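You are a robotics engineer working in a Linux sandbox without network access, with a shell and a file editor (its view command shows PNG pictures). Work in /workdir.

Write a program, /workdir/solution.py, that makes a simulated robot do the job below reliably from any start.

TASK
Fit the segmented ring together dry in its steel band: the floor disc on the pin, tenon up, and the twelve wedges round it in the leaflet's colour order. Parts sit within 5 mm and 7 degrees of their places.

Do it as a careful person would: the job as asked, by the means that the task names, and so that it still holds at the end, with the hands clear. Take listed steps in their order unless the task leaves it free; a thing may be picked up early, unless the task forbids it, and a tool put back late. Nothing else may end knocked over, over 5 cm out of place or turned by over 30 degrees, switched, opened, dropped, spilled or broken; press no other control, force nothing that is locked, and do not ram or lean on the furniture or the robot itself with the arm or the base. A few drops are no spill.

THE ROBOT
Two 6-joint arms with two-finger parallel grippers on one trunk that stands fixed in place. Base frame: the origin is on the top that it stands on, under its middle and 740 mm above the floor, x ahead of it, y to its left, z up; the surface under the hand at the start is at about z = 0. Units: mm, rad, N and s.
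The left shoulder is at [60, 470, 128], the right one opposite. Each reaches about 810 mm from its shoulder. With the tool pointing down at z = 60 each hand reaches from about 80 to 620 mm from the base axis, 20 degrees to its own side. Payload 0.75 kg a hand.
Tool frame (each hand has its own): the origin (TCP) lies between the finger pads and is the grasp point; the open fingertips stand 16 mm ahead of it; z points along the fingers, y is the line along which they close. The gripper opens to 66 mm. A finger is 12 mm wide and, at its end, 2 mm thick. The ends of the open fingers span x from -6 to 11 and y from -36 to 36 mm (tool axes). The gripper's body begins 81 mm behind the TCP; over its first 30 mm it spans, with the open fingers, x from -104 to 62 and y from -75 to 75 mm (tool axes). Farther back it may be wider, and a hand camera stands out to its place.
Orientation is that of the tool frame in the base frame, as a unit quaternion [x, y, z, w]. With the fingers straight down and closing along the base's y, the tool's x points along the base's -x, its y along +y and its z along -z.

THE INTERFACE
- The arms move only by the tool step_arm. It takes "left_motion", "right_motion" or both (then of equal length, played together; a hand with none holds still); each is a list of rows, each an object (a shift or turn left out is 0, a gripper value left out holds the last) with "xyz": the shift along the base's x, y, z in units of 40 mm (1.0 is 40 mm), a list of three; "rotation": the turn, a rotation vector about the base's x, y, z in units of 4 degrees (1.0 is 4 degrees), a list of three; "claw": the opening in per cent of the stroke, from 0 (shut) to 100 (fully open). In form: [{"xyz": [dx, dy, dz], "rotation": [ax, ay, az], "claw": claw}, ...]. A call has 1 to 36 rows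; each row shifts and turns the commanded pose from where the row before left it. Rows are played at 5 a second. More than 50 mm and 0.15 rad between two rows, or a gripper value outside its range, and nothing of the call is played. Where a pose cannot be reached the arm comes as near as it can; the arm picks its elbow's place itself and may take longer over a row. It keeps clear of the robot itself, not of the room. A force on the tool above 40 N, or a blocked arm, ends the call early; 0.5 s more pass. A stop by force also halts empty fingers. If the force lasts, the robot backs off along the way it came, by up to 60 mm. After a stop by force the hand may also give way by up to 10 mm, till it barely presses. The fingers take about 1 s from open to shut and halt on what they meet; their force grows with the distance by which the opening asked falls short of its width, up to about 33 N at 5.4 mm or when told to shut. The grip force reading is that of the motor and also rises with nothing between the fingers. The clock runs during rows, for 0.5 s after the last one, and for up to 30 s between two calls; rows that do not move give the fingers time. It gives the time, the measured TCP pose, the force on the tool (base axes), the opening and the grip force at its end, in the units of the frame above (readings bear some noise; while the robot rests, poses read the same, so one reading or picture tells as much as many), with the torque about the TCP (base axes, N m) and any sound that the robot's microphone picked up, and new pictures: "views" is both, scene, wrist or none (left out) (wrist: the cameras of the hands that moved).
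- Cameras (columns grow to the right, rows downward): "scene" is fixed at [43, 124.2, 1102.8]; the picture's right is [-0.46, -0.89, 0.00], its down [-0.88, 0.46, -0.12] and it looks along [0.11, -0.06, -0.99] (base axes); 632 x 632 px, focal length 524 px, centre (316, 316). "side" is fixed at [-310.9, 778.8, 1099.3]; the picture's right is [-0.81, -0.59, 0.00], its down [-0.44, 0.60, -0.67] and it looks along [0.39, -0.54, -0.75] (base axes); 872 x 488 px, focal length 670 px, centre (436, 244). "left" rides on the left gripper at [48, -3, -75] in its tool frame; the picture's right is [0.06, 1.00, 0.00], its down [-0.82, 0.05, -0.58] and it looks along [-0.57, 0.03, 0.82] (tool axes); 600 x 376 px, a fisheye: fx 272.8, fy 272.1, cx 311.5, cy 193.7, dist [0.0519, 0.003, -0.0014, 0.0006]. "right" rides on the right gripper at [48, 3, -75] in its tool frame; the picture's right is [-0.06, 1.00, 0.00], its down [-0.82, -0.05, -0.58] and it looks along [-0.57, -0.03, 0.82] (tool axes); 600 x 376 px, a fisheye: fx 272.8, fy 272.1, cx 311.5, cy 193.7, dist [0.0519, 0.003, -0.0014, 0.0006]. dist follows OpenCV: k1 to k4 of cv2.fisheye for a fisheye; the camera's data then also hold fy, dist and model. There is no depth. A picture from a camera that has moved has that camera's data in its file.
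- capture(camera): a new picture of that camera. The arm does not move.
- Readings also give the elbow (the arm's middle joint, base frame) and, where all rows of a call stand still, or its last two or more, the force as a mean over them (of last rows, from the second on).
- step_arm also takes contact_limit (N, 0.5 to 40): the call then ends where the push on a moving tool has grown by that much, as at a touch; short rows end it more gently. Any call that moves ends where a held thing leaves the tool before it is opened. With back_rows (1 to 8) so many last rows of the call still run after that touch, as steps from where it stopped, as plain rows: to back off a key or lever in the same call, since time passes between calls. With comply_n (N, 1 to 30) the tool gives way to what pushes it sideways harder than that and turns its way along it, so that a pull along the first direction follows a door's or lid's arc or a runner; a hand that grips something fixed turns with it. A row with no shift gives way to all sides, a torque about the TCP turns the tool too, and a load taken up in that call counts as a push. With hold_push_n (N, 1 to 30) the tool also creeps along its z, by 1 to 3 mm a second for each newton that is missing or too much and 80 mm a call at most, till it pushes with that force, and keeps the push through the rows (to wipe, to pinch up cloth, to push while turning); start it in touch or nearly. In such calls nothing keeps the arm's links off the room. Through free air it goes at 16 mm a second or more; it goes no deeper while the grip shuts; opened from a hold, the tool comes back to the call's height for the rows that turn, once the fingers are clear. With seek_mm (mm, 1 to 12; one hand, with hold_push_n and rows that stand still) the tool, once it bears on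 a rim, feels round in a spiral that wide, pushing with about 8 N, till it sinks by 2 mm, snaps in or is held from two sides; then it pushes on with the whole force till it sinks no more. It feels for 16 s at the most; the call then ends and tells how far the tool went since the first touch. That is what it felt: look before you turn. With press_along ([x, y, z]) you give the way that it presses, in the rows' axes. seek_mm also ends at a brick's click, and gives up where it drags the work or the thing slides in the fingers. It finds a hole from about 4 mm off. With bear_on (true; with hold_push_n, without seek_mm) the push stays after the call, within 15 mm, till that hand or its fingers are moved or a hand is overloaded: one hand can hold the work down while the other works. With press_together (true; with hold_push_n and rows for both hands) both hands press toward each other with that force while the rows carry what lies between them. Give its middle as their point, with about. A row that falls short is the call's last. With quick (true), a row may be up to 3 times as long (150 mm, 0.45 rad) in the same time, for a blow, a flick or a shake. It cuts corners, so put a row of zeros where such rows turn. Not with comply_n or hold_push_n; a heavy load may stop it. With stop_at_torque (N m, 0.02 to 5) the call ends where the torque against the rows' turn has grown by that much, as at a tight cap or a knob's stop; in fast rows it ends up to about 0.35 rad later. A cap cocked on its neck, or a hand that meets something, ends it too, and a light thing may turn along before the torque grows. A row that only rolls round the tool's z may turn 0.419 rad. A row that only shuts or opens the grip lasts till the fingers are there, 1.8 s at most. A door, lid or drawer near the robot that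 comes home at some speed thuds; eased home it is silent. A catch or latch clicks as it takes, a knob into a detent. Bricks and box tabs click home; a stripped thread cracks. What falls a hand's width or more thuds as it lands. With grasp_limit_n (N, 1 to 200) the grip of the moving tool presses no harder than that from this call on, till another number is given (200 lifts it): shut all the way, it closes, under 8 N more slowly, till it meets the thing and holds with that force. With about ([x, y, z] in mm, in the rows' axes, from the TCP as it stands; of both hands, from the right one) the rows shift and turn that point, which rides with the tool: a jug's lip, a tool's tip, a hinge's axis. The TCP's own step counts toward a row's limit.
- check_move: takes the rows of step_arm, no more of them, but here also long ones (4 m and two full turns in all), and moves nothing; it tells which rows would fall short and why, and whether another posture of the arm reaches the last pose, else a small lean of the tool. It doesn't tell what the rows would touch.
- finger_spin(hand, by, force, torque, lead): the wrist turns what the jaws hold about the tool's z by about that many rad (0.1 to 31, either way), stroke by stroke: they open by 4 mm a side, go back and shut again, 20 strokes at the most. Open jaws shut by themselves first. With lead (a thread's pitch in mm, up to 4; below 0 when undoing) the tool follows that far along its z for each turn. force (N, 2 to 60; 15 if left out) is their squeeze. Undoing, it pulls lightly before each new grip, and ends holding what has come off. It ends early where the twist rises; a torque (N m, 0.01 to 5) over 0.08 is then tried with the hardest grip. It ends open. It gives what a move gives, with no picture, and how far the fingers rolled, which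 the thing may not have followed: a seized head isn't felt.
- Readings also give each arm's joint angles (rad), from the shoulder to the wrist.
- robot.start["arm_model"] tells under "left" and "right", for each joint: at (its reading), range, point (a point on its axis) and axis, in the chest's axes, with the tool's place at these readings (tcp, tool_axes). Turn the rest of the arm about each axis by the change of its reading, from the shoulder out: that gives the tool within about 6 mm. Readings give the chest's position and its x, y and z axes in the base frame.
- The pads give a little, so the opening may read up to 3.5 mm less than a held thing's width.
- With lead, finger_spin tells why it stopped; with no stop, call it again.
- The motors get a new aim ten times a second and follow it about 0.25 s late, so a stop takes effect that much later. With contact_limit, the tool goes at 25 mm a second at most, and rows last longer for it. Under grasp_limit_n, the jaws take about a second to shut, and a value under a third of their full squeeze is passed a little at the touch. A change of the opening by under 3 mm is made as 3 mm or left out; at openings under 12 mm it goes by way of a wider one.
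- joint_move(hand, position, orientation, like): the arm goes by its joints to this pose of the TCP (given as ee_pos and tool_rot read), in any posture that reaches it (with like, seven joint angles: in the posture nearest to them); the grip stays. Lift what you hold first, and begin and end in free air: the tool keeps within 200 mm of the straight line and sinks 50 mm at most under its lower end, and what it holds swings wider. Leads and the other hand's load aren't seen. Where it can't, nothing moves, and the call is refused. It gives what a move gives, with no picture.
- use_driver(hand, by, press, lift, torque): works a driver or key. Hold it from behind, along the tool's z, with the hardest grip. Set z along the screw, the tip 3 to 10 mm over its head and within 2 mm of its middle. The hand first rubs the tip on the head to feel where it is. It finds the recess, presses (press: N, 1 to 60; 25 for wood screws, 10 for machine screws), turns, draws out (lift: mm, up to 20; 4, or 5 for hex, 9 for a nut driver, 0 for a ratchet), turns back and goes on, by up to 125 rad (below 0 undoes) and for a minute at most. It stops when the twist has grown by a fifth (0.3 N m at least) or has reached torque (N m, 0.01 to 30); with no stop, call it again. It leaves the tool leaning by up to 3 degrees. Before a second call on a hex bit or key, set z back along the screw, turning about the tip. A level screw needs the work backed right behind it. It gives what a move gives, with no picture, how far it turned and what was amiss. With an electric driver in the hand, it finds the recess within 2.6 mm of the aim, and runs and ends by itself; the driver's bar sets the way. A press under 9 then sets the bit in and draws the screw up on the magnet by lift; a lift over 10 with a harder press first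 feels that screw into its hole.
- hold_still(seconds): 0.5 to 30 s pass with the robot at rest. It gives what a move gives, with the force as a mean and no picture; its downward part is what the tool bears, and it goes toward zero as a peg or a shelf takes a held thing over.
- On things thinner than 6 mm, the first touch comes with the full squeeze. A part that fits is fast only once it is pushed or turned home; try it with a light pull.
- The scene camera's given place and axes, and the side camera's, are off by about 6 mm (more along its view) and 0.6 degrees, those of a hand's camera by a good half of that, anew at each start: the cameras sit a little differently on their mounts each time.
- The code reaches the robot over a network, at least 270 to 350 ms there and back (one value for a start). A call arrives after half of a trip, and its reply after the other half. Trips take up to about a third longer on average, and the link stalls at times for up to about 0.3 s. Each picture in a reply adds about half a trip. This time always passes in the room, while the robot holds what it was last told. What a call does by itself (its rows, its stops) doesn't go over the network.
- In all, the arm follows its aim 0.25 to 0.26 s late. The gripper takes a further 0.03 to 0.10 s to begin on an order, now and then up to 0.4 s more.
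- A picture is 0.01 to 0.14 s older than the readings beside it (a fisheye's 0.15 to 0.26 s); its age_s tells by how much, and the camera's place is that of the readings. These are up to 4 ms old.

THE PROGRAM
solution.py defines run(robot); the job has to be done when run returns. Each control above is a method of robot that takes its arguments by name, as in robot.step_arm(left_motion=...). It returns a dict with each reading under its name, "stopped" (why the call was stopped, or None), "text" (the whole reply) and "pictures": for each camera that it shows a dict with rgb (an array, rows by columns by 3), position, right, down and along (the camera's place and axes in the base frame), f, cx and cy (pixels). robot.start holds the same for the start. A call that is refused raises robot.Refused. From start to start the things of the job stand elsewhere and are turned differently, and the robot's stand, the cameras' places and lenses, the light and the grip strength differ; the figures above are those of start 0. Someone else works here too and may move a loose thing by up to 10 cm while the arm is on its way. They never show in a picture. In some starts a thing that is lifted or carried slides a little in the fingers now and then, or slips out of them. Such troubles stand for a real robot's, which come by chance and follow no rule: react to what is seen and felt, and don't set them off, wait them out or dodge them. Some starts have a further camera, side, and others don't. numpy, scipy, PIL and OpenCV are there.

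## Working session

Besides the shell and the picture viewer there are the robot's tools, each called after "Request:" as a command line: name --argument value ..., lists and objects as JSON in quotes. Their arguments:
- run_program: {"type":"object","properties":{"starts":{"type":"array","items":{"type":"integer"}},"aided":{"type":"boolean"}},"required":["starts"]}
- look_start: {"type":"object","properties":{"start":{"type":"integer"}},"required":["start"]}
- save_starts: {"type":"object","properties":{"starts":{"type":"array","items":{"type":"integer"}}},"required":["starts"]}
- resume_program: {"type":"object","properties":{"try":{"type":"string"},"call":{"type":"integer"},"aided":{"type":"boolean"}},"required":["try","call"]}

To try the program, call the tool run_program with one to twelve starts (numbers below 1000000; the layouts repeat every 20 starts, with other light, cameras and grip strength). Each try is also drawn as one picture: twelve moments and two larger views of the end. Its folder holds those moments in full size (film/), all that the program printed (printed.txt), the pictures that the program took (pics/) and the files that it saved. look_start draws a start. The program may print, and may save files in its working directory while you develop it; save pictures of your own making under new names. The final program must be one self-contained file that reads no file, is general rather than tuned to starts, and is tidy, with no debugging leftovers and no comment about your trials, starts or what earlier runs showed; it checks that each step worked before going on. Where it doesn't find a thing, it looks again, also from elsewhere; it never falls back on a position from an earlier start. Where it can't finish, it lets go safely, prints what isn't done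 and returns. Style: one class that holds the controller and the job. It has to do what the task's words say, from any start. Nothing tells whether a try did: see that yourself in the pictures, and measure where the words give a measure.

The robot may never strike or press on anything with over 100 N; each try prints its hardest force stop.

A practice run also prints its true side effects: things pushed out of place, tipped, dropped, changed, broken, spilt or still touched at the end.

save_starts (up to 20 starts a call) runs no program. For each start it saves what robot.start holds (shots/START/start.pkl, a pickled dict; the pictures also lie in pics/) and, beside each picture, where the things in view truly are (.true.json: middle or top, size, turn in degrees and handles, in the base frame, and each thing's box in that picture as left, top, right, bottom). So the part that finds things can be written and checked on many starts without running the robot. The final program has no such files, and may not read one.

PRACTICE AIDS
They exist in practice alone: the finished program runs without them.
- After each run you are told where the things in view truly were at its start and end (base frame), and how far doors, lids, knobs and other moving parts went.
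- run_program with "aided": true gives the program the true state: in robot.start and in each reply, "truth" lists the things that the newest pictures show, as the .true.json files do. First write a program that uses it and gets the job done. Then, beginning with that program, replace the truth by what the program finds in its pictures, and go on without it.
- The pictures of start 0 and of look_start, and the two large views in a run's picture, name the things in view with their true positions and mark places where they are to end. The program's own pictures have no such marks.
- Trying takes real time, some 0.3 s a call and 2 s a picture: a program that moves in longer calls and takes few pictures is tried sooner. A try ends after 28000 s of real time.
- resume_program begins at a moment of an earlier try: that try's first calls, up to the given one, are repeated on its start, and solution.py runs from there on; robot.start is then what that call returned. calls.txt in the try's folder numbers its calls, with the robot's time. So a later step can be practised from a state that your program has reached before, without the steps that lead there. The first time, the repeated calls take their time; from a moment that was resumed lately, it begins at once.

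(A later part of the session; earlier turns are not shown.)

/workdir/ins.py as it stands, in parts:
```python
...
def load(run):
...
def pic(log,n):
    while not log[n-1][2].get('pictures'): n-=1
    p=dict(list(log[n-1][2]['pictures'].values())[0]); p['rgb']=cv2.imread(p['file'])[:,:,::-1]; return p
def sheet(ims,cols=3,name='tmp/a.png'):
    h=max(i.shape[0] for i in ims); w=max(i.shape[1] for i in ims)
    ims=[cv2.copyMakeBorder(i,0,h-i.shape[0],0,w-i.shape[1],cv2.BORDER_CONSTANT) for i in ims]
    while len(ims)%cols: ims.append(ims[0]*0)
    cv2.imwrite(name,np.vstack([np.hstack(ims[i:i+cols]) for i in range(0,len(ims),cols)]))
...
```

```bash
cd /workdir; ls -l --time-style=full-iso runs/011*/debug.txt runs/011*/solution.py | cut -c40-; grep -v -E "review|jig|survey" runs/011_start6/debug.txt | sed -n 7,50p | cut -c1-170; echo; grep -B8 -A22 -m1 TROUBLE <(grep -v -E "review| jig" runs/011_start5/debug.txt) | cut -c1-170;  grep -B8 -A8 "TROUBLE the wal" runs/011_start5/debug.txt| cut -c1-170; grep INSPECT runs/011*/debug.txt
```

```text
23 23:59:42.696373581 +0000 runs/011_start0/debug.txt
23 23:41:02.196267218 +0000 runs/011_start0/solution.py
24 00:00:56.439768916 +0000 runs/011_start1/debug.txt
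23 23:41:00.673639039 +0000 runs/011_start1/solution.py
23 23:58:19.461604502 +0000 runs/011_start2/debug.txt
23 23:41:00.211187126 +0000 runs/011_start2/solution.py
23 23:58:28.138276715 +0000 runs/011_start3/debug.txt
23 23:41:25.197097857 +0000 runs/011_start3/solution.py
23 23:59:24.634166298 +0000 runs/011_start5/debug.txt
23 23:41:22.334802238 +0000 runs/011_start5/solution.py
23 23:54:59.746485086 +0000 runs/011_start6/debug.txt
23 23:41:01.099573993 +0000 runs/011_start6/solution.py
32 PLAN disc disc left 1 0 [470.2 402.5  29. ] [297.3  79.9  46.8]
34  locate disc 0 0.0 0.77 97 1.0 [470.4 400.6  12.4]
34 seen disc [470.4 400.6  12.4] 1.1 0 60.0 0.07679403533944479
35  near 24 88 0.99 [-0.1  0.1 -0.2  0.   0.1 -0.1]
36  near 0 82 0.99 [-1.   0.6  0.7  0.1 -0.1 -0.1]
39 gripped 42.6
39  held 78 1.0 [-0.1  0.4  0.3 -0.   0.2 -0. ]
41 TROUBLE the left arm stopped: stopped in row 16 (left hand): the held thing left the tool; the commanded pose is now the measured one
42  locate disc 0 0.0 0.62 40 0.35 [427.1 311.   11.3]
42  locate disc 0 0.0 0.53 35 0.3 [425.9 308.6  14. ]
45 PLAN disc disc left 1 0 [425.4 320.9  29. ] [297.3  79.9  46.8]
47  locate disc 0 0.0 0.56 26 0.27 [417.1 316.6  11.1]
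47  locate disc 0 0.0 0.57 27 0.28 [416.7 316.4  11.2]
50 PLAN disc disc left 1 0 [425.3 321.   29. ] [297.3  79.9  46.8]
52  locate disc 0 0.0 0.56 24 0.25 [416.4 314.6  12.4]
52  locate disc 0 0.0 0.56 23 0.24 [415.8 315.4  11.7]
55 PLAN disc disc left 1 0 [425.3 320.9  29. ] [297.3  79.9  46.8]
57  locate disc 0 0.0 0.55 23 0.24 [417.1 314.5  12.4]
57  locate disc 0 0.0 0.55 23 0.24 [417.2 314.6  12.3]
60 PLAN disc disc left 1 0 [425.3 321.   29. ] [297.3  79.9  46.8]
62  locate disc 0 0.0 0.56 24 0.25 [416.7 314.5  12.4]
62  locate disc 0 0.0 0.56 25 0.26 [416.8 314.8  12.2]
65 PLAN disc disc left 1 0 [425.3 321.   29. ] [297.3  79.9  46.8]
67  locate disc 0 0.0 0.57 26 0.26 [417.  314.5  12.4]
67  locate disc 0 0.0 0.56 27 0.27 [417.1 314.5  12.4]
70 PLAN disc disc left 1 0 [425.2 321.   29. ] [297.3  79.9  46.8]
72  locate disc 0 0.0 0.56 19 0.21 [419.8 314.   12.4]
72  locate disc 0 0.0 0.56 27 0.27 [416.6 316.2  10.8]
75 PLAN disc disc left 1 0 [425.2 320.9  29. ] [297.3  79.9  46.8]
77  locate disc 0 0.0 0.56 22 0.22 [416.6 314.8  11.8]
77  locate disc 0 0.0 0.56 23 0.23 [416.9 314.7  11.9]
80 PLAN disc disc left 1 0 [425.3 321.1  29. ] [297.3  79.9  46.8]
82  locate disc 0 0.0 0.56 21 0.21 [416.3 315.6  11.6]
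82  locate disc 0 0.0 0.56 23 0.23 [416.8 315.4  11.7]
85 PLAN disc disc left 1 0 [425.2 320.9  29. ] [297.3  79.9  46.8]
87  locate disc 0 0.0 0.55 23 0.23 [415.9 316.   11. ]
87  locate disc 0 0.0 0.55 24 0.24 [416.2 316.   11. ]
90 PLAN disc disc left 1 0 [425.3 320.9  29. ] [297.3  79.9  46.8]
92  locate disc 0 0.0 0.56 24 0.25 [416.4 314.9  12.4]
92  locate disc 0 0.0 0.57 24 0.25 [416.5 315.2  12.2]
95 PLAN disc disc left 1 0 [425.2 321.   29. ] [297.3  79.9  46.8]
97  locate disc 0 0.0 0.56 25 0.26 [417.  315.3  11.7]
97  locate disc 0 0.0 0.56 25 0.26 [417.1 315.6  11.4]
100 PLAN disc disc left 1 0 [425.3 320.9  29. ] [297.3  79.9  46.8]

73  held 57 0.89 [-0.   0.1  0.6 -0.1 -0.1  0. ]
73 miss 30.0 [-0.5 -0.6  0.6 -0.  -0.2 -0. ] [0.4, -0.6, 6.5]
75 SEAT 1 39 0.72 [-0.8  0.7  0.1 -0.  -0.   0.9]
75 PLAN 2 2 left -1 0 [ 46.3 109.9  28.8] [371.3  92.4  46.8]
77  locate maple 0 0.0 0.83 82 0.93 [ 47.1 109.4  12.2]
77 seen maple [ 47.1 109.4  12.2] 2.8 2 45.8 0.4141118074223943
78  near 24 81 0.92 [-0.3 -1.  -0.8 -0.7  0.3 -0.1]
79  near 0 80 0.91 [-0.  -0.8  0.2 -0.   0.4 -0.3]
82 TROUBLE the left arm stopped: stopped in row 10 (left hand): the held thing left the tool; the commanded pose is now the measured one
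83  locate maple 0 0.0 0.81 88 1.0 [ 47.2 110.3  12. ]
83 PLAN 2 2 left -1 0 [195.7 352.1  29. ] [371.3  92.4  46.8]
86  locate maple 0 0.0 0.75 88 1.0 [198.6 350.6  12.2]
86 seen maple [198.6 350.6  12.2] 2.4 2 45.8 0.2186189415088583
87  near 24 88 1.0 [-0.3 -0.2 -1.1 -0.1  0.1 -0.3]
88  near 0 88 1.0 [ 0.4  0.1 -0.  -0.2 -0.1 -0.3]
91 gripped 29.0
91  held 56 0.77 [-0.   0.2  0.4 -0.1  0.   0. ]
93  held 71 0.81 [-0.   0.1  0.2  0.1  0.   0.2]
94  held 60 0.8 [ 0.   0.   0.1  0.  -0.1  0.1]
94 miss 61.0 [ 0.6  0.3 -1.4  0.2  0.   0.3] [3.5, -5.9, -1.5]
95  held 63 0.8 [0.  0.  0.1 0.  0.  0. ]
95 miss 43.0 [ 0.2  0.3 -0.1 -0.1 -0.   0.2] [-3.4, 5.7, -0.2]
96  held 59 0.79 [-0.  -0.1 -0.1 -0.1  0.1  0.1]
96 miss 30.0 [-0.6 -0.3  0.1 -0.4  0.2 -0.1] [0.0, 0.0, 7.7]
98 SEAT 2 58 1.0 [-0.5  1.   0.2 -0.  -0.   0.8]
98 PLAN 3 3 left 1 0 [268.6 327.3  29. ] [325.6 104.7  46.8]
100  locate padauk 0 0.0 0.88 72 0.82 [272.2 329.   12.1]
100 seen padauk [272.2 329.   12.1] 1.8 2 45.8 0.12191479539065843
101  near 24 71 0.81 [ 0.6 -0.9  0.5  0.2 -0.2  0.1]
102  near 0 79 0.9 [ 0.9 -0.  -0.2 -0.  -0.2  0. ]
105 gripped 29.0
137  jig 169 0.67 [-0.4 -0.4  0.1 -0.  -0.  -0.1]
137 miss 43.0 [ 0.4  1.1 -0.8 -0.  -0.3  0.1] [-2.4, 5.2, -0.6]
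138  held 29 0.66 [ 0.  -0.2  0.1  0.4 -0.   0.1]
138  held 29 0.88 [ 0.  -0.2  0.2  0.6 -0.   0.1]
138  jig 154 0.68 [-0.1  0.1 -0.1 -0.1 -0.   0.1]
138 miss 30.0 [-0.7  0.7 -0.4  0.5  0.2 -0.2] [0.6, -1.0, 8.5]
140  jig 258 0.7 [-0.2 -0.2  0.1 -0.1  0.   0.1]
140 SEAT 5 31 0.54 [-0.7  1.  -0.  -0.   0.   0.2]
140 TROUBLE the walnut part does not sit in its place
140 PLAN 5 5 left -1 0 [258.1  64.6  46.2] [258.3  65.8  46.8]
141  locate walnut 0 17.8 0.59 68 0.79 [257.1  62.3  29.1]
141  locate walnut 0 25.8 0.55 58 0.67 [257.4  61.3  34. ]
141  locate walnut 0 41.8 0.48 33 0.38 [258.5  57.4  53.5]
141  locate walnut 1 17.8 0.54 21 0.27 [256.3  64.8  32.4]
141  locate walnut 1 25.8 0.53 22 0.28 [255.1  60.3  40.6]
141  locate walnut 1 41.8 0.47 14 0.18 [258.1  60.3  57.4]
141  locate walnut 2 17.8 0.55 22 0.39 [254.7  62.1  32.5]
runs/011_start0/debug.txt:245 INSPECT [ 0.1  0.2 -0.2 -0.6 -0.5 -0.9 -1.8 -1.5 -1.  -0.9  0.3 -0.6 -1. ] 5 0.3691218778875679
runs/011_start1/debug.txt:270 INSPECT [ 0.   1.  -0.7 -0.4 -0.7 -0.8 -0.8 -1.  -1.2 -1.3 -1.8 -0.2  1.4] 9 0.3748709726380247
runs/011_start2/debug.txt:231 INSPECT [-0.2  0.8  0.2  0.1 -0.  -0.2 -0.5 -0.7 -1.1 -1.  -1.7 -1.2 -0.7] 9 0.3430937246121569
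runs/011_start3/debug.txt:232 INSPECT [-0.3  0.1 -0.5 -0.8 -0.1 -0.1 -0.2 -0.5 -0.6 -0.7 -1.2 -0.1  0.8] 3 0.3257205635377741
runs/011_start5/debug.txt:248 INSPECT [-0.2  0.3 -0.1 -0.8 -1.3 -1.  -1.  -1.4 -0.1 -0.4 -0.8 -0.8 -0.8] 3 0.27707566592310184
```

```bash
cd /workdir && python3 - <<'E'
from ins import *
a=load('011_start6')[1]; b=load('011_start5')[1]
ims=[pic(a,39),pic(a,41),pic(a,42),pic(a,47),pic(b,140),pic(b,141)]
sheet([p['rgb'][:,:,::-1] for p in ims],3)
print(a[40][2]['text'][:900]); print(a[40][2].keys())
E
```

```text
clock: 109.3
left_ee_pos: [415.7, 276.9, 89.7]
left_tool_rot: [-0.144, 0.989, -0.019, 0.006]
left_contact_force: [1.1, -1.2, -0.1]
left_ft_torque: [0.01, 0.02, 0.03]
left_opening: 0.0
left_gripper_force: 25.9
left_joint angles: [0.485, 0.216, 0.0, 1.763, 0.026, 1.129, 0.764]
left_elbow: [167.9, 413.0, 407.9]
right_ee_pos: [297.3, -471.0, 220.2]
right_tool_rot: [-0.288, 0.957, 0.04, 0.021]
right_contact_force: [0.1, -0.6, -0.5]
right_ft_torque: [0.03, -0.01, -0.05]
right_opening: 66.1
right_gripper_force: 0.0
right_joint angles: [-0.08, -0.412, 0.0, 2.007, 0.091, 1.536, -0.668]
right_elbow: [-5.1, -465.0, 427.2]
left joints allow a turn about the tool's z of: [3.84, -2.269]
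chest position: [0.1, 0.0, 128.0]
chest axes: [[1.0, 0.0, 0.0], [0.0, 1.0, 0.0], [0.0, 0.0, 1.0]]
stopped in row 16 (left hand): the held thing left the tool; the commanded pose is now the measured one
dict_keys(['stopped', 'text', 'clock', 'left_ee_pos', 'left_tool_rot', 'left_contact_force', 'left_ft_torque', 'left_opening', 'left_gripper_force', 'left_joint angles', 'left_elbow', 'right_ee_pos', 'right_tool_rot', 'right_contact_force', 'right_ft_torque', 'right_opening', 'right_gripper_force', 'right_joint angles', 'right_elbow', "left joints allow a turn about the tool's z of", 'chest position', 'chest axes', 'stopped in row 16 (left hand)', 'pictures'])
```

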